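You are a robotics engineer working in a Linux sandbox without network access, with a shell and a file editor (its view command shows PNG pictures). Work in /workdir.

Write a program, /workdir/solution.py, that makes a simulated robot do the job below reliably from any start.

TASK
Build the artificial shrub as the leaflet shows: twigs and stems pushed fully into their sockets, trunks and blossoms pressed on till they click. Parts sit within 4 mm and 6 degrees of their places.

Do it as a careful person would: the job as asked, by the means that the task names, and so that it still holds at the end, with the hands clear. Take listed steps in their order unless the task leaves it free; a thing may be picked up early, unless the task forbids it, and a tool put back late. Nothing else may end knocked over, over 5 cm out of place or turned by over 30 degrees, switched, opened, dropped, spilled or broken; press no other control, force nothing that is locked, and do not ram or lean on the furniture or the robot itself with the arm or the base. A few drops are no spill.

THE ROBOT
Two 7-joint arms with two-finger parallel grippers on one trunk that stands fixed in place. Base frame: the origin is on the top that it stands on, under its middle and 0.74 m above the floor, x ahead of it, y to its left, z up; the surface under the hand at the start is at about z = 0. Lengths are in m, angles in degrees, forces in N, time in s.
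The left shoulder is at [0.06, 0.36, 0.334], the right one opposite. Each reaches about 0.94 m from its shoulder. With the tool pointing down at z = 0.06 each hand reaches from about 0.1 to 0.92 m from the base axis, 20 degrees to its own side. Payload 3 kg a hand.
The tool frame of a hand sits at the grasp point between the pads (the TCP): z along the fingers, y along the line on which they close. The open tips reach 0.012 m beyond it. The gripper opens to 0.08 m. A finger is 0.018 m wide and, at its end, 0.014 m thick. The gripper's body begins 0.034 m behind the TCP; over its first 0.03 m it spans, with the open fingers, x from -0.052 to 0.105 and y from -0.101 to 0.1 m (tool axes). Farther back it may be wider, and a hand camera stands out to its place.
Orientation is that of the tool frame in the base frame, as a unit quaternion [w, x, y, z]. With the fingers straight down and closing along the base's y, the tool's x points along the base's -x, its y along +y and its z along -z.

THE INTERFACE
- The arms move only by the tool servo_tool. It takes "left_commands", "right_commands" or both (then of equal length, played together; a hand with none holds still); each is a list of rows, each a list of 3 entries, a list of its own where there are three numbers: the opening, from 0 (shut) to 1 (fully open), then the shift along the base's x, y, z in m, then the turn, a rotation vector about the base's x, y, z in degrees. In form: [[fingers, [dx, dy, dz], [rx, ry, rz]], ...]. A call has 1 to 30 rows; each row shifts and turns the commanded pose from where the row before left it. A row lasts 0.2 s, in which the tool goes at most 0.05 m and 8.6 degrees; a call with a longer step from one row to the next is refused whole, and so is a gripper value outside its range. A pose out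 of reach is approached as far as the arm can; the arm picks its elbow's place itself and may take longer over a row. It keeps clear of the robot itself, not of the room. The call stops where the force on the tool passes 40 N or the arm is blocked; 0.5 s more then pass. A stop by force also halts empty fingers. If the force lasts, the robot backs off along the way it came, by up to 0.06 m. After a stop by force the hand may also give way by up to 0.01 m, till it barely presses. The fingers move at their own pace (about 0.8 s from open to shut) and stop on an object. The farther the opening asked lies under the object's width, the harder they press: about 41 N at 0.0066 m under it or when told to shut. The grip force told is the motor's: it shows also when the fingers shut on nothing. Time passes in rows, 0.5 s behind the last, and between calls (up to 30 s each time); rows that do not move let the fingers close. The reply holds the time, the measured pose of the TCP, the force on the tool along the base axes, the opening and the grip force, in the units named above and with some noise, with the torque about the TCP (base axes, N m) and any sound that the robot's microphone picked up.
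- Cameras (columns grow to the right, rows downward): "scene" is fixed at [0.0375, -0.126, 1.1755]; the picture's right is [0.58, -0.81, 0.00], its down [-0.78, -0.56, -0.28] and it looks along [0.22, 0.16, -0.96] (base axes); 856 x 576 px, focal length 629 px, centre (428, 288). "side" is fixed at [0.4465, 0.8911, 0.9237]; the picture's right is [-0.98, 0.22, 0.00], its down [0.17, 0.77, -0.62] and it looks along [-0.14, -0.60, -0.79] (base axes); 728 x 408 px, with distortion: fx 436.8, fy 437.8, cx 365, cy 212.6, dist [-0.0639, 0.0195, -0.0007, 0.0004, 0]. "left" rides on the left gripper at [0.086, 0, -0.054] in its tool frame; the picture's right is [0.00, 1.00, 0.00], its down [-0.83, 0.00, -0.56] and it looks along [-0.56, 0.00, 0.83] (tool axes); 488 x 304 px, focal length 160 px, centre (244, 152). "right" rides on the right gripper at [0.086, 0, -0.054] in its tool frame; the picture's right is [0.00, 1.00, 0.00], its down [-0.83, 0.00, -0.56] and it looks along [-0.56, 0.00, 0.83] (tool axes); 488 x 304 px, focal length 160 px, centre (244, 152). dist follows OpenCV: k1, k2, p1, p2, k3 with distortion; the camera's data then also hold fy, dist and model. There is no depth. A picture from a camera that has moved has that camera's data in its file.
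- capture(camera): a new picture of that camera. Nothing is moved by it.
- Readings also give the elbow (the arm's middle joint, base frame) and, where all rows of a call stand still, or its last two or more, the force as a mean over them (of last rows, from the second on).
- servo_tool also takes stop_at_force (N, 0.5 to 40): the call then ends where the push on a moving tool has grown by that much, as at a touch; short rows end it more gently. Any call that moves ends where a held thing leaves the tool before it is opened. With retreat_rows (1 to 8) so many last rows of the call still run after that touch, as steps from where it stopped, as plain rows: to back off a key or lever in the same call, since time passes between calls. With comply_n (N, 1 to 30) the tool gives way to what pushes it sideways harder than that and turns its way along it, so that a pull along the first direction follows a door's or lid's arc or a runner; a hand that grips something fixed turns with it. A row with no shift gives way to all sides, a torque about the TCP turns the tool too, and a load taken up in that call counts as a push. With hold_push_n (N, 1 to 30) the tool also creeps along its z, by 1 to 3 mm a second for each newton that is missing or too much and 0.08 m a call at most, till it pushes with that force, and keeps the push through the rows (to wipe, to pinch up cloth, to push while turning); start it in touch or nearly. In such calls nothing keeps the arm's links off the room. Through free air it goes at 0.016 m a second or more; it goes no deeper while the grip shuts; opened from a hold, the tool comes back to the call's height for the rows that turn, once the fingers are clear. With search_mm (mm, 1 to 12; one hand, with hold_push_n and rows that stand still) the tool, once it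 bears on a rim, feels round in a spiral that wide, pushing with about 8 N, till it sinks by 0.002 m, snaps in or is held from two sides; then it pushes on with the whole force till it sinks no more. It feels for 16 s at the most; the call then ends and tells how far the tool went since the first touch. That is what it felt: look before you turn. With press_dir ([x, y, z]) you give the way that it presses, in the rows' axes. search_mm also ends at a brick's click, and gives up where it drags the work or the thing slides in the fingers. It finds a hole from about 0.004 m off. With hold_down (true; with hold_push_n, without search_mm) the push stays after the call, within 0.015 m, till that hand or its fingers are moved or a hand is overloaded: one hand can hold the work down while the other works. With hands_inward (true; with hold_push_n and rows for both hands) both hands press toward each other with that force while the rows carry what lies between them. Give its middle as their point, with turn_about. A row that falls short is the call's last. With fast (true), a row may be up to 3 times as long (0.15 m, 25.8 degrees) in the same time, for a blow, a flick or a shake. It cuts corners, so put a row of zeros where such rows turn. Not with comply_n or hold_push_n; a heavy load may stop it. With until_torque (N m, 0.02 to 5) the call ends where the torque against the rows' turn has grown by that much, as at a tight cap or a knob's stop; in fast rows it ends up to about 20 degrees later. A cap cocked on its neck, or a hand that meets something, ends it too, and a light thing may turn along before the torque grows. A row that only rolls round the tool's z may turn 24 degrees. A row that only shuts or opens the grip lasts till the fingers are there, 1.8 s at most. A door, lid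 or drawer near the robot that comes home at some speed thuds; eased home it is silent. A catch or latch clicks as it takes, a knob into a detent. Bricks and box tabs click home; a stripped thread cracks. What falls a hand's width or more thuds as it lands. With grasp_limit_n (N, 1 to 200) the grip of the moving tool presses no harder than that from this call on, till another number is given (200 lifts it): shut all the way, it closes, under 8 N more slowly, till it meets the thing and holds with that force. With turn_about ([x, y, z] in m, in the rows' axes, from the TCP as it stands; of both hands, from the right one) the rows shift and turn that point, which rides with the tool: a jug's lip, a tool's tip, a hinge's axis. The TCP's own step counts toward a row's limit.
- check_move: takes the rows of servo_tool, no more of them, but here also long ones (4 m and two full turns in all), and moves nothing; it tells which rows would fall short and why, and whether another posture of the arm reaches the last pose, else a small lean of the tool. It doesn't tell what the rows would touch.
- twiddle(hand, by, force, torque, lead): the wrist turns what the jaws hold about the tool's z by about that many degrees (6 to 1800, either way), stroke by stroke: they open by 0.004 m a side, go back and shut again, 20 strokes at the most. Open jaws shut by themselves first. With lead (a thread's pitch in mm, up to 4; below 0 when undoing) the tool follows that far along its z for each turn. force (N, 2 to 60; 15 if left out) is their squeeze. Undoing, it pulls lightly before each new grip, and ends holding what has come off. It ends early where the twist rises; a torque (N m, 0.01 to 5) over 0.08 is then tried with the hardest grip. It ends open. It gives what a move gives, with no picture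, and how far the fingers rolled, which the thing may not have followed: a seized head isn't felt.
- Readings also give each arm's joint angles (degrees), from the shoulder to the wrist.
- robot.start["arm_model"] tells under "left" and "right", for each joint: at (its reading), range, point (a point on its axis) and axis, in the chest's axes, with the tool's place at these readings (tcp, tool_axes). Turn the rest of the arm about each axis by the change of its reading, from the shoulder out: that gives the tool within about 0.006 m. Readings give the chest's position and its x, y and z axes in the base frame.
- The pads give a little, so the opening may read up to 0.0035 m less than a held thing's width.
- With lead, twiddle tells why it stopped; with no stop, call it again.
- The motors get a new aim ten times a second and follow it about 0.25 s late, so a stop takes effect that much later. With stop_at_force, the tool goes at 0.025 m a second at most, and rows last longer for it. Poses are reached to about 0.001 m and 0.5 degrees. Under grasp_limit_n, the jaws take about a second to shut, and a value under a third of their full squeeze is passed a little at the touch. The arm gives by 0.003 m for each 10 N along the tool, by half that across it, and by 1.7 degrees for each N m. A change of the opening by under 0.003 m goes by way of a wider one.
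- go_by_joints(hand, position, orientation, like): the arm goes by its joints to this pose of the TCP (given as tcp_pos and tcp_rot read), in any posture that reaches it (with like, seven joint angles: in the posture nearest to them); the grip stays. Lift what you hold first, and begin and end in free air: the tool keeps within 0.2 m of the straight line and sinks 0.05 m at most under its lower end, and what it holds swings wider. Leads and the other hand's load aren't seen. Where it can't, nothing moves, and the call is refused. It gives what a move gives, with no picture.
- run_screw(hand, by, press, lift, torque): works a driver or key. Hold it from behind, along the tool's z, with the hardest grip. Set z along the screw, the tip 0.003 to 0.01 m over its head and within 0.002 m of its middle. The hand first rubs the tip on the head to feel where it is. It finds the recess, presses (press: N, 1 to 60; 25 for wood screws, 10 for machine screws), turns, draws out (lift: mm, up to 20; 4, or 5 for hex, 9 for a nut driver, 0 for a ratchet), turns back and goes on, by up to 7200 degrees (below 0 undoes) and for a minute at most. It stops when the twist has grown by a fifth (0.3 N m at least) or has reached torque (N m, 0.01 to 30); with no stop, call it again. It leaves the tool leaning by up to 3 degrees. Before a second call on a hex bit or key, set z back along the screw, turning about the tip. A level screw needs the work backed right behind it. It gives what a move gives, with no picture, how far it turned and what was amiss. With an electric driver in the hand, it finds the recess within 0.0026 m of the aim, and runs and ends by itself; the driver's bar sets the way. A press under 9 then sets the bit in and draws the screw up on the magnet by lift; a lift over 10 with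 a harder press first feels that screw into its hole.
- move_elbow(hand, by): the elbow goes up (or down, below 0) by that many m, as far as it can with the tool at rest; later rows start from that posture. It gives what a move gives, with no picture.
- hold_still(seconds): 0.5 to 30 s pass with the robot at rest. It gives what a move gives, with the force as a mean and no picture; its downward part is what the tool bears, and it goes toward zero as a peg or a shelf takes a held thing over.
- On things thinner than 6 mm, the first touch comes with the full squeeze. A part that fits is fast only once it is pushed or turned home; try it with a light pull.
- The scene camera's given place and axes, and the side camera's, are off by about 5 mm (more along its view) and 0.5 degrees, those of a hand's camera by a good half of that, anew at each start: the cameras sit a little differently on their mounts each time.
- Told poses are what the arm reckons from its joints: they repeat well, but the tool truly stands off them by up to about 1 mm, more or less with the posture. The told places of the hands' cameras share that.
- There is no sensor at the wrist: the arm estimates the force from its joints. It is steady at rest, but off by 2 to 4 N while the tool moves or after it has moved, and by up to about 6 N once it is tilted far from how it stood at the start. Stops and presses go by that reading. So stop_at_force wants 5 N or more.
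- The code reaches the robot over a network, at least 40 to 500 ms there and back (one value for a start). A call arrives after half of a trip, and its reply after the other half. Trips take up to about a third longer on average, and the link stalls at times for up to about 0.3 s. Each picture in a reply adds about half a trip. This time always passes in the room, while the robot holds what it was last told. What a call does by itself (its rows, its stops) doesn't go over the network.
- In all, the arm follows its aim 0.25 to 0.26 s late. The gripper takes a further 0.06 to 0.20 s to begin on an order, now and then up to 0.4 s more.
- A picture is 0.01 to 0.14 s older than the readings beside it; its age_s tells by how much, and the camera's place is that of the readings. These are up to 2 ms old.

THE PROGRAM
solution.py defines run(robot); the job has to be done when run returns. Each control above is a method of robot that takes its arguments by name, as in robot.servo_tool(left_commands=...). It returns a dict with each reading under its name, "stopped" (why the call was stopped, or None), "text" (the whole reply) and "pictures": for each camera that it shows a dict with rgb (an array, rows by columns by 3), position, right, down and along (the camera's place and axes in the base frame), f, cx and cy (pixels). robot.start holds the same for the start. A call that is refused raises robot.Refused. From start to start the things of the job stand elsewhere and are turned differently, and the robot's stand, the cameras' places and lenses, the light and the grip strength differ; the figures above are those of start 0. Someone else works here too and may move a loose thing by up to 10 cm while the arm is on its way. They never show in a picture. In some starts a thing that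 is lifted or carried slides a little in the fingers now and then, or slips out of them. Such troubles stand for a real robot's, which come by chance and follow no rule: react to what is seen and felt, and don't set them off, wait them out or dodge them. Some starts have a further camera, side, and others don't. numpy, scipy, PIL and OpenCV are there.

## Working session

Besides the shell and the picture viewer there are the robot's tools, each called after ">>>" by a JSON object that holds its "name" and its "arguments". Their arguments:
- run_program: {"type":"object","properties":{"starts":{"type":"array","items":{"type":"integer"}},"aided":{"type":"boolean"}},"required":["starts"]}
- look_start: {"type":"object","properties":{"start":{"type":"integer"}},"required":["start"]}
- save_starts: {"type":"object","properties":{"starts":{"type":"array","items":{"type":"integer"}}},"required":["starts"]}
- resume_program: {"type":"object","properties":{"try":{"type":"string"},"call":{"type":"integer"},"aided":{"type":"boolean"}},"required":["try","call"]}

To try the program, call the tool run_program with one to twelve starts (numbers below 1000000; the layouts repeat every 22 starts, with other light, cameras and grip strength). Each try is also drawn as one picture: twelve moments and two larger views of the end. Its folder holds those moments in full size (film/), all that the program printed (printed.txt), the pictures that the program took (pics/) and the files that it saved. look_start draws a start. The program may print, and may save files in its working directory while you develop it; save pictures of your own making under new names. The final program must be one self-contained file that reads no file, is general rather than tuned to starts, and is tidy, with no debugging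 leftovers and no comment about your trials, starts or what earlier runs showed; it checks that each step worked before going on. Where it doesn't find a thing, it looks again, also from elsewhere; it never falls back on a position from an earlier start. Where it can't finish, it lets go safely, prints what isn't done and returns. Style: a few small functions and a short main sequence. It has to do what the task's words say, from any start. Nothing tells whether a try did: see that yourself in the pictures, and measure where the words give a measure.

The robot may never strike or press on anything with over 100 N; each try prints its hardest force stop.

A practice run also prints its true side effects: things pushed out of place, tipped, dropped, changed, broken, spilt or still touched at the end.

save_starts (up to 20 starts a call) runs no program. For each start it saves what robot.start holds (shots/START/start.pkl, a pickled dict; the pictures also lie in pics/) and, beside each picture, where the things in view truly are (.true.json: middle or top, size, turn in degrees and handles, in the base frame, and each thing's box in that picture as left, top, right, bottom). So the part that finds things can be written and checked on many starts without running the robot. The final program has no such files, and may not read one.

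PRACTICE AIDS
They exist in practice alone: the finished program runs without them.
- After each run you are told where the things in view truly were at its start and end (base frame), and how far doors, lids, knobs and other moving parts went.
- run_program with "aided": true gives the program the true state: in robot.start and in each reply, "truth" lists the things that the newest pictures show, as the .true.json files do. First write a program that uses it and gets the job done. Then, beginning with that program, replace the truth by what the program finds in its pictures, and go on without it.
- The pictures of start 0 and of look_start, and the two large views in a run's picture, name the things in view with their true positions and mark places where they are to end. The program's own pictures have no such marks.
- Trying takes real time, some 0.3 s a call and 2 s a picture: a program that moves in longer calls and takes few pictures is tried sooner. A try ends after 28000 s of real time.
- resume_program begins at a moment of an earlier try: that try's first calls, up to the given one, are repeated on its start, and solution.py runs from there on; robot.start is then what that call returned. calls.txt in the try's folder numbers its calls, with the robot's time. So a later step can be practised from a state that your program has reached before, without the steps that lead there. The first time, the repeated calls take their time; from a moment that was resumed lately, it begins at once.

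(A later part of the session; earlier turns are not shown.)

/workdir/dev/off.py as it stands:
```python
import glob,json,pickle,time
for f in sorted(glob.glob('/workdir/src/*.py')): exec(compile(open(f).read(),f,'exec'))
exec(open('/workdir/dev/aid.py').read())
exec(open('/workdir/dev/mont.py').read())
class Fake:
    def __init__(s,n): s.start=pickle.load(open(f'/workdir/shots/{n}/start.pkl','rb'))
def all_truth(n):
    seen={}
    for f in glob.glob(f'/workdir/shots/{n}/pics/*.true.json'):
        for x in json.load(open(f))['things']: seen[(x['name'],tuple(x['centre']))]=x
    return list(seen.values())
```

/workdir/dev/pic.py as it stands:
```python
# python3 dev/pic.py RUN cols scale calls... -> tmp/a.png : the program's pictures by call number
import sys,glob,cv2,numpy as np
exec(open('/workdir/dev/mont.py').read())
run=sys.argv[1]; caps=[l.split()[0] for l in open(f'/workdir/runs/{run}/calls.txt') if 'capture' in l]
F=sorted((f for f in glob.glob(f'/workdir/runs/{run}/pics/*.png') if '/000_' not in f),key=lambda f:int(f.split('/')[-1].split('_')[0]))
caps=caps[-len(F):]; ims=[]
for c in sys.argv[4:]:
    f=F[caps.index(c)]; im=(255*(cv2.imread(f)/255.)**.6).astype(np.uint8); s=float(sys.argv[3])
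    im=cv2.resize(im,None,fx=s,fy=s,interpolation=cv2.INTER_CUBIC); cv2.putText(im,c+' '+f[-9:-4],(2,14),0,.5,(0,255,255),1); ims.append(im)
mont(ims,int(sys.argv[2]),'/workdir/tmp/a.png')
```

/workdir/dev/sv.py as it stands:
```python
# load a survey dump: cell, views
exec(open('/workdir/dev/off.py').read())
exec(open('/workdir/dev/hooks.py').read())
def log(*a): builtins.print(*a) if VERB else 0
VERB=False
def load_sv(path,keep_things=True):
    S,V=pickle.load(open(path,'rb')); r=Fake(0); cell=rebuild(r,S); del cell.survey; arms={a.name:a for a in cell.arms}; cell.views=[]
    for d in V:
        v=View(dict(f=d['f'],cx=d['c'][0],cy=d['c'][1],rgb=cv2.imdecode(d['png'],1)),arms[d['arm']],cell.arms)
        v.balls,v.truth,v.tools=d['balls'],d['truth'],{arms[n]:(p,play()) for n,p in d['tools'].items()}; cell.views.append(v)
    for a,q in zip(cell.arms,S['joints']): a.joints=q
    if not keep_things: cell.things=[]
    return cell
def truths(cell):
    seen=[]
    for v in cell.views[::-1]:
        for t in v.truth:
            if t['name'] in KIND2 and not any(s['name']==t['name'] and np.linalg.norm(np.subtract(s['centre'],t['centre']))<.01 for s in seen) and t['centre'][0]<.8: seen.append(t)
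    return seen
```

```bash
cd /workdir && awk '$4=="capture"{printf "%s ",$1}' runs/079_start107/calls.txt | tr ' ' '\n' | awk '$1>680 && $1<800' | tr '\n' ' '; sed -n '700,770p' runs/079_start107/calls.txt | awk '{printf "%s:%s:%s ", $1,$2,substr($4,1,5)}'
```

```text
681 687 689 692 694 696 698 701 705 708 711 715 717 720 723 725 728 733 736 739 741 743 745 747 749 752 755 759 761 763 765 767 769 774 776 779 781 783 786 788 790 793 796 799 700:959.1:go_by 701:959.2:captu 702:961.0:go_by 703:964.0:go_by 704:964.9:go_by 705:965.0:captu 706:968.3:go_by 707:970.5:go_by 708:970.6:captu 709:971.6:go_by 710:973.2:go_by 711:973.3:captu 712:974.5:go_by 713:976.6:go_by 714:977.5:go_by 715:977.6:captu 716:978.9:go_by 717:979.0:captu 718:980.0:go_by 719:981.9:go_by 720:982.0:captu 721:984.5:go_by 722:986.1:go_by 723:986.1:captu 724:988.0:go_by 725:988.1:captu 726:989.8:go_by 727:991.3:go_by 728:991.4:captu 729:1024.8:go_by 730:1026.4:go_by 731:1028.8:go_by 732:1031.1:go_by 733:1031.2:captu 734:1034.2:go_by 735:1035.2:go_by 736:1035.3:captu 737:1036.9:go_by 738:1038.4:go_by 739:1038.5:captu 740:1040.7:go_by 741:1040.8:captu 742:1042.7:go_by 743:1042.8:captu 744:1045.4:go_by 745:1045.5:captu 746:1047.2:go_by 747:1047.3:captu 748:1048.9:go_by 749:1049.0:captu 750:1051.6:go_by 751:1053.9:go_by 752:1054.0:captu 753:1055.3:go_by 754:1057.0:go_by 755:1057.1:captu 756:1058.7:go_by 757:1061.2:go_by 758:1062.2:go_by 759:1062.3:captu 760:1064.0:go_by 761:1064.0:captu 762:1065.6:go_by 763:1065.7:captu 764:1067.5:go_by 765:1067.6:captu 766:1069.3:go_by 767:1069.5:captu 768:1071.0:go_by 769:1071.0:captu 770:1103.7:go_by 
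```

View /workdir/runs/079_start107/film/11_1980s.png

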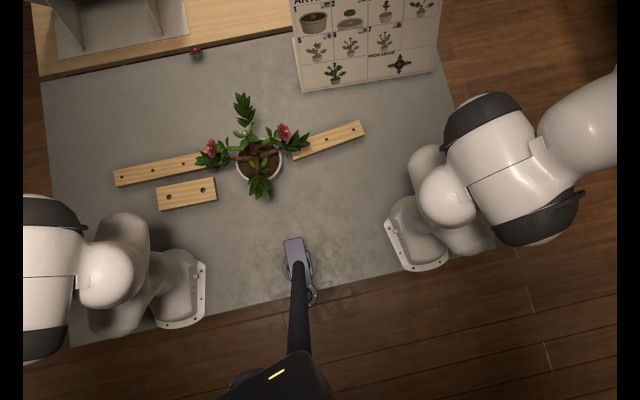

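```bash
cd /workdir && export OMP_NUM_THREADS=1 && python3 dev/pic.py 079_start107 3 1.0 687 689 692 694 696 698 701 705 708 && python3 - <<'P'
import cv2,numpy as np,glob
ims=[]
for i in range(22):
    f=glob.glob(f'/workdir/shots/{i}/pics/*scene.png')[0]
    im=cv2.imread(f); im=(255*(im/255.)**.7).astype(np.uint8); im=cv2.resize(im,None,fx=.42,fy=.42,interpolation=cv2.INTER_AREA); cv2.putText(im,str(i),(2,16),0,.6,(0,255,255),2); ims.append(im)
while len(ims)%5: ims.append(ims[0]*0)
cv2.imwrite('/workdir/tmp/b.png',np.vstack([np.hstack([cv2.resize(x,ims[0].shape[1::-1]) for x in ims[i:i+5]]) for i in range(0,len(ims),5)]))
P
```

```text
(no output)
```

View /workdir/tmp/a.png

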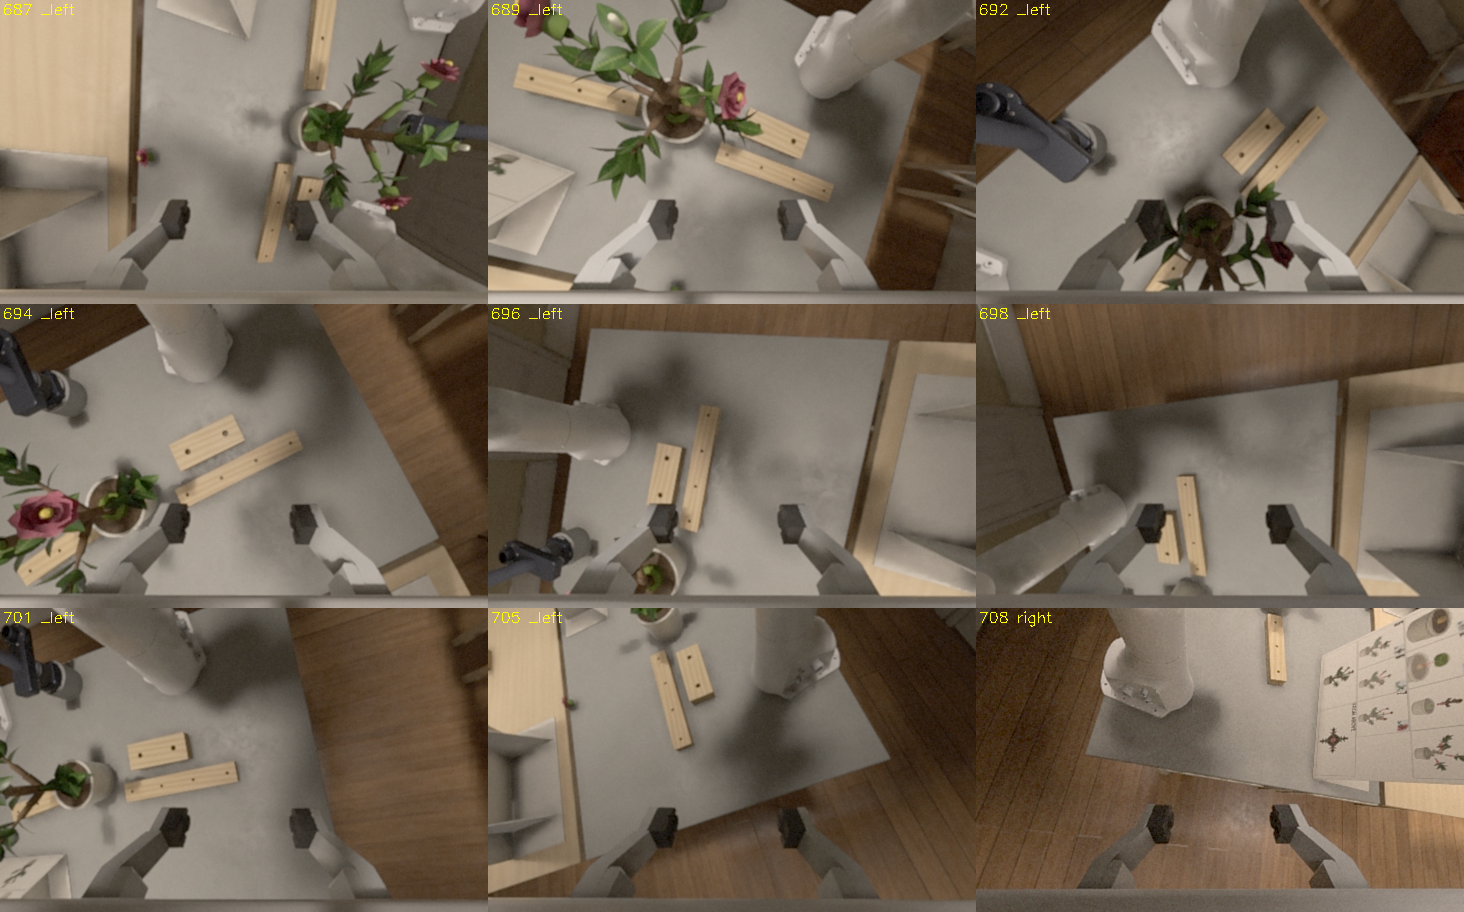

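View /workdir/tmp/b.png

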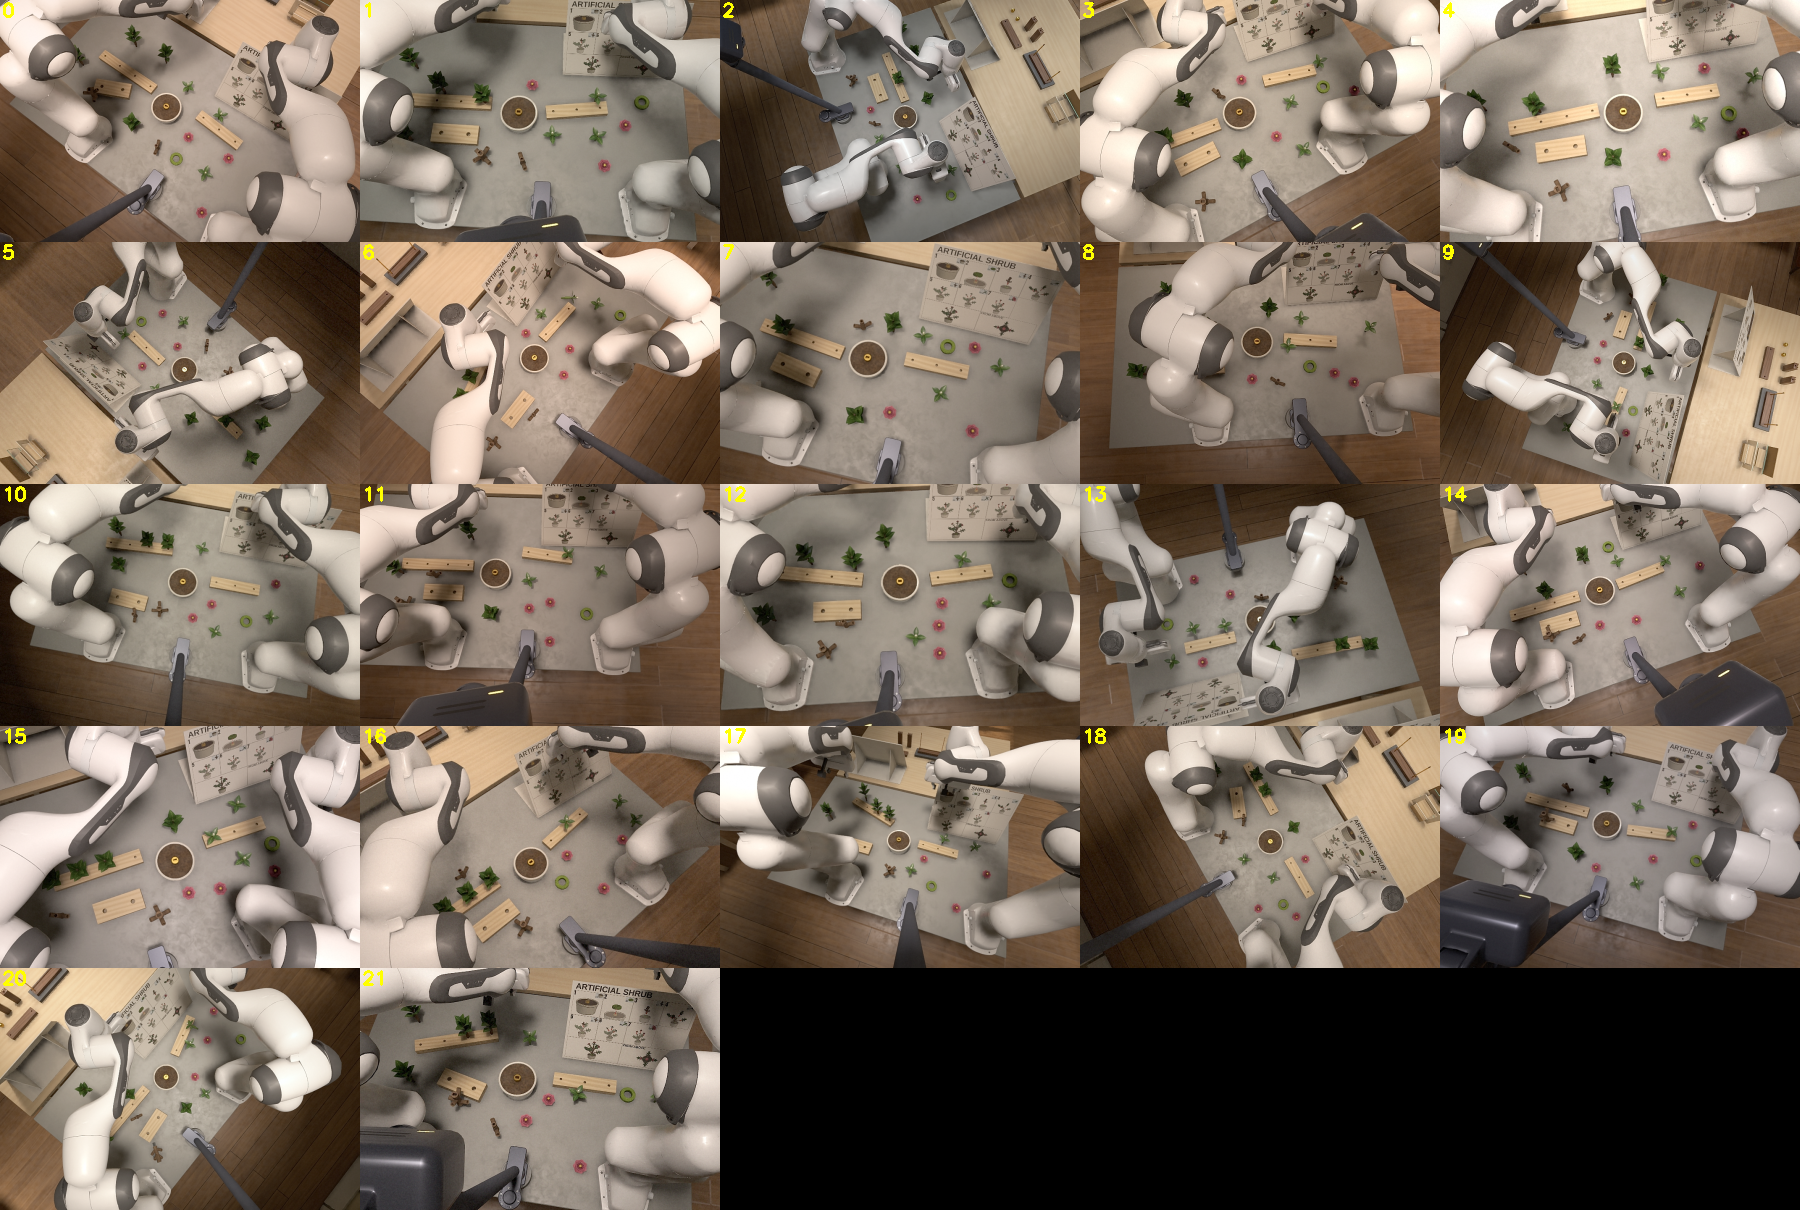

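```bash
cd /workdir && cat dev/ck.py dev/dg.py dev/x_drop.py; cat dev/sim.py | head -150; ls runs/078_start1 | tr '\n' ' ' | cut -c1-600
```

```text
exec(open('/workdir/dev/sv.py').read())
def load_ck(run,n):
    S=pickle.load(open('/workdir/runs/%s/ck%02d.pkl'%(run,n),'rb')); cell=rebuild(Fake(0),S)
    for a,q in zip(cell.arms,S['joints']): a.joints=q; a.aim=a.pose=a.body(q)[0][0]
    return cell
def topview(cell,out,extra=()):
    im=np.full((800,1500,3),255,np.uint8); px=lambda p:(int(750-p[1]*1000),int(720-p[0]*1000))
    for t in cell.things:
        for p in t.cloud()[::2]: cv2.circle(im,px(p),1,(int(p[2]*900),0,0) if t.kind not in PARTS else (0,int(min(255,p[2]*900)),120),-1)
    for b in [b for a in cell.arms for b in a.body(a.joints)[1][0][:6]]+list(POLE[-11:])+list(extra): cv2.circle(im,px(b),int(b[3]*1000),(150,150,150),1)
    cv2.imwrite(out,im)
def desc(pk):
    if not pk: return None
    g=pk.grasp.pose; T=pk.thing.at()@g
    return '%s %s h%.0f tilt%.0f z%s cost %.1f q%s'%(pk.thing.kind,pk.arm.name,g[2,3]*1000,angle(g[:3,2],-Z),T[:3,2].round(2),pk.cost,pk.posture.round())
exec(open('/workdir/dev/ck.py').read())
def terms(arm,q,balls,ob):
    tool,column,upper,fore=arm.body(q); hand=placed(tool,balls)
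    return np.array([gap_between(np.hstack([upper,fore,hand]),ob.balls)-.004,gap_between(hand,np.hstack([column,upper]))-BERTH,gap_between(fore[:,2:],column)-BERTH,gap_between(hand[:,balls[:,2]>-.12],fore[:,:6])+.02,ob.gap(hand)-.003,ob.gap(np.hstack([upper[:,3:],fore]))-.015]).T*1000
def diag(cell,t,n=4,lim=-.01):
    out=[]
    for arm in cell.arms:
        ob=cell.obstacles(arm,[t])
        for tier in ANYHOW:
            for fam in grasp_families(t.kind,*tier):
                for g in fam:
                    T=t.at()@g.pose; b=hand_balls(g.width+EXTRA_OPENING)
                    if ob.gap(placed(T,b))<lim: continue
                    q=arm.postures(T)
                    if len(q):
                        G=terms(arm,q,b,ob); i=G.min(1).argmax(); out.append((G[i].min(),arm.name,tier,round(g.pose[2,3]*1000),T[:3,2].round(2),T[:3,0].round(2),G[i].round(),q[i].round()))
    for a in ('left','right'):
        for o in sorted([o for o in out if o[1]==a],key=lambda o:-o[0])[:n]: print('%.1f'%o[0],*o[1:])
# practice only: let parts fall shortly after the lift, to try the recovery
G=np.random.default_rng(); DROP={'picks':0,'at':set(G.choice(15,3,replace=False).tolist()),'wait':None}
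_pick_up=pick_up; _hop=Arm.hop
def fall(arm):
    DROP['wait']=None; log('DROP',arm.load.kind,arm.load.at()[:3,3].round(3))
    arm.set_fingers(.08); arm.opening=0.; raise Trouble('dropped on purpose')
def pick_up(cell,pick):
    DROP['wait']=None; _pick_up(cell,pick)
    if DROP['picks'] in DROP['at']: DROP['wait']=int(G.integers(0,3))
    DROP['picks']+=1
    if DROP['wait']==0: fall(pick.arm)
def hop(s,pose,like):
    ok=_hop(s,pose,like)
    if ok and s.load and DROP['wait']:
        DROP['wait']-=1
        if DROP['wait']==0: fall(s)
    return ok
Arm.hop=hop
# kinematic stand-in: python3 dev/sim.py [-v] [-r seed] layouts...
exec(open('/workdir/dev/off.py').read())
import sys,traceback
L=load('/workdir/dev/layouts.pkl'); LOG=[]; VERB='-v' in sys.argv
def log(*a):
    LOG.append(a)
    if VERB and not str(a[0]).startswith(('    push','  measured','  in hand','  seated','  shrub','  ended','  width')): print('%4.0f'%(time.time()-T0),*a,flush=True)
def check(*a,**k): pass
checkpoint=check
def settle(*a,**k): return 1
fit=settle
class Sim:
    Refused=KeyError
    def __init__(s,n): s.start=Fake(n).start; s.hops=0; s.worst=1; s.path=0
    def reply(s,arm,q,text=''):
        T=arm.body(q)[0][0]; n=arm.name; w=arm.opening*.08 if arm.opening else arm.grasp_width
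        return {n+'_tcp_pos':T[:3,3],n+'_tcp_rot':np.roll(Rotation.from_matrix(T[:3,:3]).as_quat(),1),n+'_joint angles':q,n+'_grip_width':w,n+'_contact_force':0*Z,'stopped':None,'text':text}
    def go_by_joints(s,hand,position,orientation,like):
        arm=s.cell.arms[hand=='right']; s.hops+=1; s.path+=joint_distance(arm.joints,np.array(like)); return s.reply(arm,np.array(like))
    def servo_tool(s,**k):
        arm=s.cell.arms['right_commands' in k]; q=arm.joints.copy()
        for _ in range(25):
            T=arm.body(np.vstack([q,q+np.eye(7)*.1]))[0]; f=lambda a,b:np.r_[(b-a)[:3,3],np.radians(rotation_between(a,b))*.3]
            e=f(T[0],arm.aim)
            if np.abs(e).max()<1e-5: break
            J=np.array([f(T[0],t) for t in T[1:]]).T/.1; d=J.T@np.linalg.solve(J@J.T+1e-8*np.eye(6),e); q=np.clip(q+d*min(1,8/np.abs(d).max()),arm.low-[0,0,0,0,0,35,0],arm.high)
        return s.reply(arm,q)
def press_home(arm,seat):
    arm.servo(-seat.at()[:3,2]*(inverse(seat.at())@arm.load.at())[2,3]); return True
_pick=pick_up
def pick_up(cell,pick): pick.arm.grasp_width=pick.grasp.width; _pick(cell,pick)
Cell.snap=lambda s,a:None
Cell.survey=lambda s:None
LYING=[]
def rests(kind):
    from scipy.spatial import ConvexHull
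    h=ConvexHull(CORNERS[kind]); c=CLOUDS[kind].mean(0); out=[]
    for tri,eq in zip(h.points[h.simplices],h.equations):
        p=c-eq[:3]*(c@eq[:3]+eq[3]); w=np.linalg.lstsq(np.vstack([tri.T,np.ones(3)]),np.r_[p,1],rcond=None)[0]
        if w.min()>-.02 and eq[2]>-.95:
            T=np.eye(4); T[:3,:3]=Rotation.align_vectors([-Z],[eq[:3]])[0].as_matrix(); m=carry(T,CORNERS[kind]); out.append(shift(*-carry(T,c)[:2],-m[:,2].min())@T)
    if kind=='blossom': out+=[shift(z=.028)@DOWN]*len(out)
    return out
def topple(cell,g):
    for kind in LYING:
        t=cell.loose(kind)[g.integers(len(cell.loose(kind)))]; tree=cKDTree(np.vstack([o.cloud() for o in cell.things if o is not t])[:,:2]); R=rests(kind); c=t.local[:2,3]
        for i in range(500):
            p=c+g.normal(0,.03+i/2000,2); t.local=shift(*p)@turn(Z,g.uniform(0,360))@R[g.integers(len(R))]
            if tree.query(t.cloud()[:,:2])[0].min()>.01 and .08<p[0]<.6 and min(np.linalg.norm(p-c) for c in((.04,.36),(.04,-.36),(-.03,0)))>.16: break
def world(n,seed=None):
    r=Sim(n); cell=r.cell=Cell(r); cell.things=[Thing(k,p.copy()) for k,p in L[n]]
    for a in cell.arms: a.joints=PARK.copy(); a.aim=a.pose=a.body(PARK)[0][0]
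    cell.things=[t for i,t in enumerate(cell.things) if sum(o.kind==t.kind for o in cell.things[:i])<STOCK[t.kind]]
    p=cell.all('planter')[0]; p.local=shift(*p.local[:2,3])@turn(Z,-90)
    if seed:
        g=np.random.default_rng(seed*100+n)
        for t in cell.loose(*PARTS):
            if abs(t.local[2,3])>.004 or t.local[2,2]<.99: continue
            tree=cKDTree(np.vstack([o.cloud() for o in cell.things if o is not t])[:,:2]); old=t.local
            for _ in range(50):
                t.local=shift(*g.uniform(-.07,.07,2))@old@turn(Z,g.uniform(0,360)); p=t.local[:2,3]
                if tree.query(t.cloud()[:,:2])[0].min()>.025 and .04<p[0]<.6 and min(np.linalg.norm(p-c) for c in((.04,.36),(.04,-.36),(-.03,0)))>.13: break
            else: t.local=old
    topple(cell,np.random.default_rng((seed or 0)*100+n))
    return cell
def job(n,seed=None):
    global SETBACKS
    SETBACKS=5; cell=world(n,seed); t0=time.time(); LOG.clear(); build(cell)
    try:
        for a in cell.arms: cell.park(a)
    except Trouble as t: print('PARK',t)
    out=[('%s%s%s%s'%(a[1][:2],a[3][0].upper(),a[4][5:],'f'*(int(a[5][2:])<HANDLES['top'][a[1]][0][0]*1000-10)) if a[0]=='PICK' else '>aside' if a[0]=='ASIDE' else '(r%d)'%a[1]) for a in LOG if a[0] in('PICK','ASIDE','  route')]
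    print(n,'FAIL' if still_to_do(cell) else 'ok','%.0fs hops %d path %.0f'%(time.time()-t0,cell.robot.hops,cell.robot.path),*out,flush=True)
if __name__=='__main__':
    args=[a for a in sys.argv[1:] if a!='-v']; seed=None
    if args[0]=='-r': seed=int(args[1]); args=args[2:]
    if args[0]=='-l': LYING[:]=args[1].split(','); args=args[2:]
    for n in args: job(int(n),seed)
calls.txt ck01.pkl ck02.pkl ck03.pkl ck04.pkl ck05.pkl ck06.pkl ck07.pkl ck08.pkl ck09.pkl ck10.pkl ck11.pkl ck12.pkl ck13.pkl ck14.pkl ck15.pkl ck16.pkl ck17.pkl ck18.pkl ck19.pkl ck20.pkl ck21.pkl film film.png log.txt moves.txt pics printed.txt solution.py sv01.pkl sv02.pkl sv03.pkl sv04.pkl sv05.pkl sv06.pkl sv07.pkl sv08.pkl sv09.pkl sv10.pkl sv11.pkl sv12.pkl sv13.pkl sv14.pkl sv15.pkl sv16.pkl v023_ring.jpg v024_ring.jpg v025_ring.jpg v026_ring.jpg v027_ring.jpg v028_ring.jpg v029_ring.jpg v030_lower.jpg v031_lower.jpg v032_lower.jpg v033_lower.jpg v034_lower.jpg v035_lower.jpg v036_low
```

```bash
cd /workdir && cat dev/hooks.py; for s in 1 4 12; do echo == $s; grep -v "settle\|push to\|measured\|confirm\|in hand\|ended at\|width\|seat \|seated" runs/078_start$s/log.txt | cut -c1-150 | head -50; done
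```

```text
# ---- development hooks
import os, io, base64, zlib
KIND2={**KIND,**{k:k for k in('twig block','stem block','trunk block','leaflet')}}
STATE={'n':0,'truth':[],'calls':0,'ck':0}
class Counter:
    def __init__(s,robot): s.r=robot; s.start=robot.start; s.Refused=robot.Refused
    def __getattr__(s,name):
        f=getattr(s.r,name)
        def g(**k):
            rep=f(**k); STATE['calls']+=1; STATE['clock']=rep.get('clock',STATE.get('clock',0))
            t=extra_text(rep)
            if name!='capture' and 'left_joint angles' in rep:
                with open('moves.txt','a') as fo: builtins.print(STATE['calls'],name,k.get('hand') or [x for x in k if 'commands' in x][:1],rep['left_joint angles'],rep['right_joint angles'],rep['left_tcp_pos'],rep['right_tcp_pos'],rep['left_grip_width'],rep['right_grip_width'],file=fo)
            if name!='capture' and name!='check_move' and ('heard' in t or rep.get('stopped') or 'reach' in t): log('      reply',name,t[:200])
            return rep
        return g
def keep(cell,view,reply):
    view.truth=reply.get('truth',[]); STATE['truth']=view.truth; STATE['last']=view; STATE['n']+=1; view.n=STATE['n']
def true_of(thing,truth):
    c=thing.at()[:3,3]+thing.at()[:3,2]*HEIGHT.get(thing.kind,0)/2
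    t=min((t for t in truth if KIND2.get(t['name'])==thing.kind),key=lambda t:np.linalg.norm(t['centre']-c),default=None)
    return '' if not t else '%s err %s tilt %.0f/%d'%(thing.kind,((c-t['centre'])*1000).round(1),angle(thing.at()[:3,2],Z),t['tilt'])
def overlay2(v,wanted,things,centre,half=50,k=4):
    c=v.project(centre)[0]; o=np.round(np.clip(c,0,v.size)-half); M=np.array([[k,0,-k*(o[0]-.5)-.5],[0,k,-k*(o[1]-.5)-.5]])
    im=cv2.warpAffine((255*(v.image[...,::-1]/255)**.55).astype(np.uint8),M,(2*half*k,)*2,flags=cv2.INTER_CUBIC)
    for th,col,ol in v.outlines(wanted,things):
        for p in v.project(carry(th.at(v),ol[:,:3]))[0]: cv2.circle(im,tuple(((p-o)*k).astype(int)),1,(255,255,0) if th is wanted[0] else (0,255,255),-1)
    return im
def check(cell,thing,tag,views=None,host=None):
    views=(views or [STATE['last']])[-2:]; truth=[t for v in views for t in v.truth]
    if truth: log('      ',tag,true_of(thing,truth),'|',true_of(host,truth) if host else '')
    ims=[overlay2(v,[thing]+([host] if host else []),cell.things,thing.at(v)[:3,3]+thing.at(v)[:3,2]*(.012 if host else HEIGHT[thing.kind]/2),*((50,4) if host else(100,2))) for v in views]
    cv2.imwrite('v%03d_%s.jpg'%(STATE['n'],thing.kind),np.hstack(ims))
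def state_of(cell):
    grips=[a.grip for a in cell.arms]
    ix=lambda p:None if p is None else ('arm',grips.index(p)) if p in grips else cell.things.index(p)
    return dict(things=[(t.kind,t.local,ix(t.parent),t.sunk,t.seat and [i for i,s in enumerate(JOINTS[t.kind][1]) if s is t.seat.local][0],t.home,t.moves) for t in cell.things],cleared=cell.cleared,
        arms=[(a.camera.local,a.grey,a.opening) for a in cell.arms],model=cell.robot.start['arm_model'],chest=cell.robot.start['chest position'],calls=STATE['calls'],n=STATE['n'],ck=STATE['ck'],joints=[a.joints for a in cell.arms])
def checkpoint(cell):
    STATE['ck']+=1; pickle.dump(state_of(cell),open('ck%02d.pkl'%STATE['ck'],'wb')); log('CHECKPOINT',STATE['ck'],'call',STATE['calls'])
    if STATE['ck']==1: log('things',len(cell.things),'missing',cell.missing(STOCK))
RESUME=None
def restore(robot):
    robot=Counter(robot)
    if not RESUME: return Cell(robot)
    return rebuild(robot,pickle.loads(zlib.decompress(base64.b64decode(RESUME))))
def rebuild(robot,S):
    pic=dict(position=[0,0,0],right=X,down=Y,along=Z)
    robot.start={**robot.start,'arm_model':S['model'],'chest position':S['chest'],'pictures':dict(left=pic,right=pic)}; cell=Cell(robot); STATE.update(calls=S['calls'],n=S['n'],ck=S['ck']-1)
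    for a,(c,g,o) in zip(cell.arms,S['arms']): a.camera.local,a.grey,a.opening=c,g,o
    cell.things=[Thing(k,l) for k,l,*_ in S['things']]
    cell.cleared=S['cleared']; cell.survey=lambda:delattr(cell,'survey')
    for t,(k,l,p,sunk,seat,home,moves) in zip(cell.things,S['things']):
        t.parent=None if p is None else cell.arms[p[1]].grip if isinstance(p,tuple) else cell.things[p]; t.sunk,t.home,t.moves=sunk,home,moves
        if isinstance(p,tuple): cell.arms[p[1]].load=t
        if seat is not None: t.seat=Frame(JOINTS[k][1][seat],t.parent)
    return cell
import builtins
def log(*a):
    with open('log.txt','a') as f: builtins.print('%4.0f #%d'%(STATE.get('clock',0),STATE['calls']),*a,file=f)
def print(*a): log(*a); builtins.print(*a)
def dump_views(cell,views,name):
    V=[dict(png=cv2.imencode('.png',v.image.astype(np.uint8))[1],arm=v.arm.name,f=v.focal,c=v.centre,balls=v.balls,tools={a.name:p for a,(p,s) in v.tools.items()},truth=v.truth) for v in views]
    pickle.dump((state_of(cell),V),open(name,'wb'))
_fly=Cell.fly_over
def _fly2(s):
    _fly(s); STATE['sv']=STATE.get('sv',0)+1; dump_views(s,s.views,'sv%02d.pkl'%STATE['sv']); log('SURVEY',STATE['sv'],len(s.views),'views')
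Cell.fly_over=_fly2
== 1
  56 #41 SURVEY 1 16 views
  56 #41 calibrated 0.65 [ 85.7   0.1 -54.9] [ 86.4  -1.3 -52. ]
 124 #62 calibrated 0.78 [ 84.2   0.6 -54.6] [ 85.1  -1.  -52.7]
 124 #62 slot 90.14271827035783
 124 #62 CHECKPOINT 1 call 62
 124 #62 things 18 missing []
 124 #62 PICK ring [ 0.411 -0.362  0.   ] right tilt -15 h 18 cost 0.7 [0. 0. 1.]
 142 #68        loose ring err [ 0.6 -0.7  0.2] tilt 0/0 | 
 145 #71        loose ring err [ 0.3 -0.7  0.2] tilt 1/0 | 
 151 #75        held ring err [0.1 0.  0.6] tilt 1/0 | 
 157 #78        held ring err [0.6 0.3 1.1] tilt 1/1 | 
 175 #95 CHECKPOINT 2 call 95
 175 #95 PICK lower [0.155 0.214 0.   ] right tilt 0 h 95 cost -0.4 [0. 0. 1.]
 182 #99        loose lower err [ 1.1 -0.1  0.1] tilt 0/0 | 
 185 #102        loose lower err [ 1.1 -0.  -0. ] tilt 0/0 | 
 189 #106        held lower err [ 0.5 -0.6 -0.1] tilt 0/0 | 
 194 #109        held lower err [1.  0.6 0.2] tilt 0/0 | 
 212 #127       reply servo_tool heard: snap
 216 #130 CHECKPOINT 3 call 130
 216 #130 PICK twig [0.369 0.233 0.01 ] right tilt 0 h 133 cost -0.3 None
 222 #134        loose twig err [0.4 0.5 0.3] tilt 0/0 | 
 225 #137        loose twig err [0.5 0.3 0.1] tilt 0/0 | 
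 231 #141        held twig err [ 0.5 -0.1  0.7] tilt 0/0 | 
 231 #141 ASIDE twig [[0.0, 0.0, 1.0], [0.51, 0.22, 0.0]] 12
 242 #148        loose twig err [0.6 0.7 0.1] tilt 0/0 | 
 242 #148 PICK twig [0.51 0.22 0.  ] left tilt -15 h 133 cost 0.0 [-0.   0.9  0.5]
 265 #155        loose twig err [0.8 0.4 0.2] tilt 0/0 | 
 269 #158        loose twig err [0.7 0.5 0.7] tilt 0/0 | 
 274 #162        held twig err [-1.  -0.4  0.4] tilt 0/0 | 
 279 #164 DROP twig [0.321 0.163 0.127]
 281 #165       reply servo_tool heard: thud
 281 #165 Setback: dropped on purpose.
 345 #206 SURVEY 2 16 views
 345 #206 CHECKPOINT 4 call 206
 345 #206 PICK twig [0.51  0.523 0.   ] left tilt -15 h 133 cost 0.2 [-0.   0.9  0.5]
 380 #213        loose twig err [ 0.1 -0.1  0.1] tilt 0/0 | 
 383 #216        loose twig err [0.2 0.1 0.2] tilt 0/0 | 
 388 #220        held twig err [-0.5  0.5  1.5] tilt 0/0 | 
 388 #220   route 77
 392 #221 refused [-112.    25.6  108.1  137.   -24.4   94.8  -27.8] [-102.   -3.   90.  151.   29.   98.  -37.]
 394 #222 refused [-107.9    8.1   99.8  144.4    5.5   96.9  -34.3] [-96. -19.  81. 158.  58. 100. -42.]
 397 #225        held twig err [-0.4  1.3  1.3] tilt 62/62 | 
 420 #246 CHECKPOINT 5 call 246
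 420 #246 PICK twig [0.41  0.397 0.   ] right tilt 15 h 133 cost 0.1 [-0.8 -0.   0.6]
 442 #255        loose twig err [-1.2  0.6  0.1] tilt 0/0 | 
 446 #258        loose twig err [-0.7  0.3  0.1] tilt 0/0 | 
 450 #262        held twig err [-0.  -0.4  0.8] tilt 0/0 | 
 464 #268        held twig err [-0.5 -0.2 -0.4] tilt 52/52 | 
 487 #289 CHECKPOINT 6 call 289
 487 #289 PICK twig [0.214 0.491 0.   ] left tilt 30 h 145 cost 2.1 [ 0.  -0.9  0.5]
== 4
  61 #45 SURVEY 1 16 views
  61 #45 calibrated 0.64 [ 87.4  -0.4 -57.3] [ 85.8   0.7 -57.5]
 121 #63 calibrated 0.80 [ 86.2  -1.  -57.6] [ 84.    1.9 -57.4]
 121 #63 slot -89.87927977181597
 121 #63 CHECKPOINT 1 call 63
 121 #63 things 18 missing []
 121 #63 PICK ring [ 0.271 -0.426  0.   ] left tilt 15 h 18 cost 1.4 [0. 0. 1.]
 134 #68 Setback: the ring is not where it was.
 194 #113 SURVEY 2 16 views
 230 #132 calibrated 0.80 [ 86.2  -1.2 -57.6] [ 83.8   2.  -57.7]
 230 #132 slot -90.40475954437757
 230 #132 CHECKPOINT 2 call 132
 230 #132 PICK stem [ 0.243 -0.299  0.   ] left tilt 15 h 81 cost 0.1 None
 251 #136        loose stem err [ 0.5 -0.9 -0.5] tilt 0/0 | 
 254 #139        loose stem err [ 0.8 -0.8 -0.2] tilt 0/0 | 
 258 #143        held stem err [-0.  -0.2  0.7] tilt 1/0 | 
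 258 #143 ASIDE stem [[0.0, 0.0, 1.0], [0.51, 0.1, 0.0]] 12
 270 #148       reply servo_tool stopped in row 12 (left hand): the force on the tool changed by as much as was asked; the commanded pose now lies on 
 273 #152        loose stem err [-0.2 -0.  -0.4] tilt 0/0 | 
 273 #152 PICK ring [ 0.188 -0.377  0.   ] right tilt -45 h 18 cost 4.2 None
 288 #158        loose ring err [ 1.  -0.1 -0.1] tilt 0/0 | 
 291 #160       reply servo_tool right hand out of reach, approached as far as the arm can: row 4 (row 4: the arm would meet the robot's body; short b
 291 #160     miss [-5.9  4.1 -7. ] [ 0.2  0.1 -0.1]
 292 #161       reply servo_tool right hand out of reach, approached as far as the arm can: row 1 (row 1: the arm would meet the robot's body; short b
 292 #161     miss [-5.9  4.3 -7.2] [ 0.2  0.1 -0.1]
 292 #161 Setback: the right arm fell short.
 357 #208 SURVEY 3 16 views
 390 #225 calibrated 0.80 [ 86.2  -1.2 -57.6] [ 83.9   2.  -57.3]
 390 #225 slot -90.18178938095515
 390 #225 CHECKPOINT 3 call 225
 390 #225 PICK blossom [ 0.188 -0.451  0.   ] right tilt -30 h 23 cost 4.4 None
 419 #232        loose blossom err [ 0.1 -0.9 -0.5] tilt 0/0 | 
 420 #233     miss [-1.2  0.1 -0.6] [ 0.1  0.  -0.2]
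 421 #234     miss [ 0.8 -0.1  1. ] [ 0.1 -0.  -0.2]
 423 #236        loose blossom err [ 0.2 -1.3 -0.3] tilt 0/0 | 
 428 #240        held blossom err [-0.  -1.2  0. ] tilt 4/1 | 
 428 #240 ASIDE blossom [[0.0, 0.0, 1.0], [0.54, 0.25, -0.0]] 12
 446 #250        loose blossom err [ 0.8  0.  -0.5] tilt 0/0 | 
 446 #250 PICK ring [ 0.188 -0.377  0.   ] left tilt 30 h 18 cost 1.0 None
 461 #255   route 222
 480 #263        loose ring err [ 0.6 -0.1  0.3] tilt 0/0 | 
 483 #266        loose ring err [1.5 0.  1.2] tilt 2/0 | 
 489 #270        held ring err [0.7 0.3 1. ] tilt 3/0 | 
 489 #270 ASIDE ring [[0.0, 0.0, 1.0], [0.57, 0.4, 0.0]] 12
 489 #270   route 555
 500 #272 refused [-161.3    3.6 -143.8   33.2  -63.9   66.3 -119.6] [-159.   37. -159.   13.  -88.   74. -137.]
 500 #272 refused [-161.3    3.6 -143.8   33.2  -63.9   66.3 -119.6] [-157.   22. -154.   21.  -79.   71. -129.]
 502 #273 refused [-159.4   14.9 -155.    29.9  -65.5   66.9 -124. ] [-160.   42. -160.   10.  -90.   75. -139.]
 530 #285       reply servo_tool stopped in row 12 (left hand): the force on the tool changed by as much as was asked; the commanded pose now lies on 
 534 #289        loose ring err [-0.2 -0.1  0.2] tilt 0/0 | 
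== 12
  49 #43 SURVEY 1 16 views
  49 #43 calibrated 0.57 [ 88.8  -1.4 -55.1] [ 89.8  -1.7 -53.3]
 111 #66 calibrated 0.73 [ 88.5  -2.7 -54.2] [ 87.3  -0.6 -51.7]
 111 #66 slot 89.90205499055241
 111 #66 CHECKPOINT 1 call 66
 111 #66 things 18 missing []
 111 #66 PICK ring [ 0.325 -0.461  0.   ] right tilt -15 h 18 cost 1.0 [-0.  0.  1.]
 131 #73        loose ring err [ 0.6 -0.4  0.1] tilt 0/0 | 
 133 #76        loose ring err [ 0.6 -0.5  0.5] tilt 0/0 | 
 138 #80        held ring err [ 0.4 -0.4  0.9] tilt 1/0 | 
 143 #84        held ring err [-0.2 -1.1  1.5] tilt 2/0 | 
 159 #102 CHECKPOINT 2 call 102
 159 #102 PICK lower [0.093 0.212 0.   ] right tilt -15 h 97 cost 0.4 None
 168 #106        loose lower err [-0.5 -1.1  0. ] tilt 0/0 | 
 171 #109        loose lower err [-0.7 -1.1  0.4] tilt 0/0 | 
 175 #113        held lower err [-0.7 -1.  -0. ] tilt 1/0 | 
 175 #113 ASIDE lower [[0.0, 0.0, 1.0], [0.57, 0.13, -0.0]] 12
 177 #114 DROP lower [0.155 0.198 0.112]
 179 #115       reply servo_tool heard: thud
 179 #115 Setback: dropped on purpose.
 231 #157 SURVEY 2 16 views
 268 #176 calibrated 0.72 [ 88.4  -2.4 -54.1] [ 87.4  -0.8 -51.6]
 268 #176 slot 90.08463434698773
 268 #176 CHECKPOINT 3 call 176
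 268 #176 PICK lower [0.071 0.206 0.006] right tilt -75 h 95 cost 3.6 None
 282 #179   route 92
 290 #184        loose lower err [0.1 0.1 0.6] tilt 72/72 | 
 292 #187        loose lower err [0.5 0.2 0.3] tilt 72/72 | 
 296 #191        held lower err [-0.1  0.4  0.3] tilt 72/72 | 
 296 #191 ASIDE lower [[-0.0, 0.0, 1.0], [0.3, -0.5, 0.0]] 12
 313 #201        loose lower err [0.1 0.2 0.1] tilt 0/0 | 
 313 #201 CHECKPOINT 4 call 201
 313 #201 PICK lower [ 0.301 -0.5    0.   ] right tilt -15 h 95 cost 1.6 [-0.  0.  1.]
 322 #208        loose lower err [-1.1 -0.7  0.1] tilt 0/0 | 
 324 #211        loose lower err [-1.1 -0.7  0.1] tilt 0/0 | 
 327 #215        held lower err [-1.  -0.7  0.6] tilt 1/0 | 
 332 #218        held lower err [ 1.3 -1.2  0.4] tilt 0/1 | 
 347 #236       reply servo_tool heard: snap
 350 #239 CHECKPOINT 5 call 239
 350 #239 PICK blossom [ 0.249 -0.199 -0.   ] left tilt 0 h 19 cost 0.0 None
 367 #247        loose blossom err [-0.7 -0.4 -0.5] tilt 0/0 | 
 371 #250        loose blossom err [-0.6 -0.3 -0.2] tilt 0/0 | 
 375 #254        held blossom err [-0.7 -0.2  0.1] tilt 1/0 | 
 375 #254 ASIDE blossom [[-0.0, -0.0, 1.0], [0.57, 0.129, -0.0]] 12
 387 #260       reply servo_tool stopped in row 12 (left hand): the force on the tool changed by as much as was asked; the commanded pose now lies on 
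 390 #264        loose blossom err [ 0.6 -0.6 -0.6] tilt 1/0 | 
 390 #264 PICK twig [ 0.49  -0.005  0.   ] right tilt -15 h 133 cost 0.1 [ 0.  -0.9  0.5]
 418 #272        loose twig err [-0.3  0.3 -0.1] tilt 0/0 | 
 420 #275        loose twig err [-0.3  0.3  0. ] tilt 0/0 | 
 424 #279        held twig err [-0.2  0.2  0.9] tilt 0/0 | 
```

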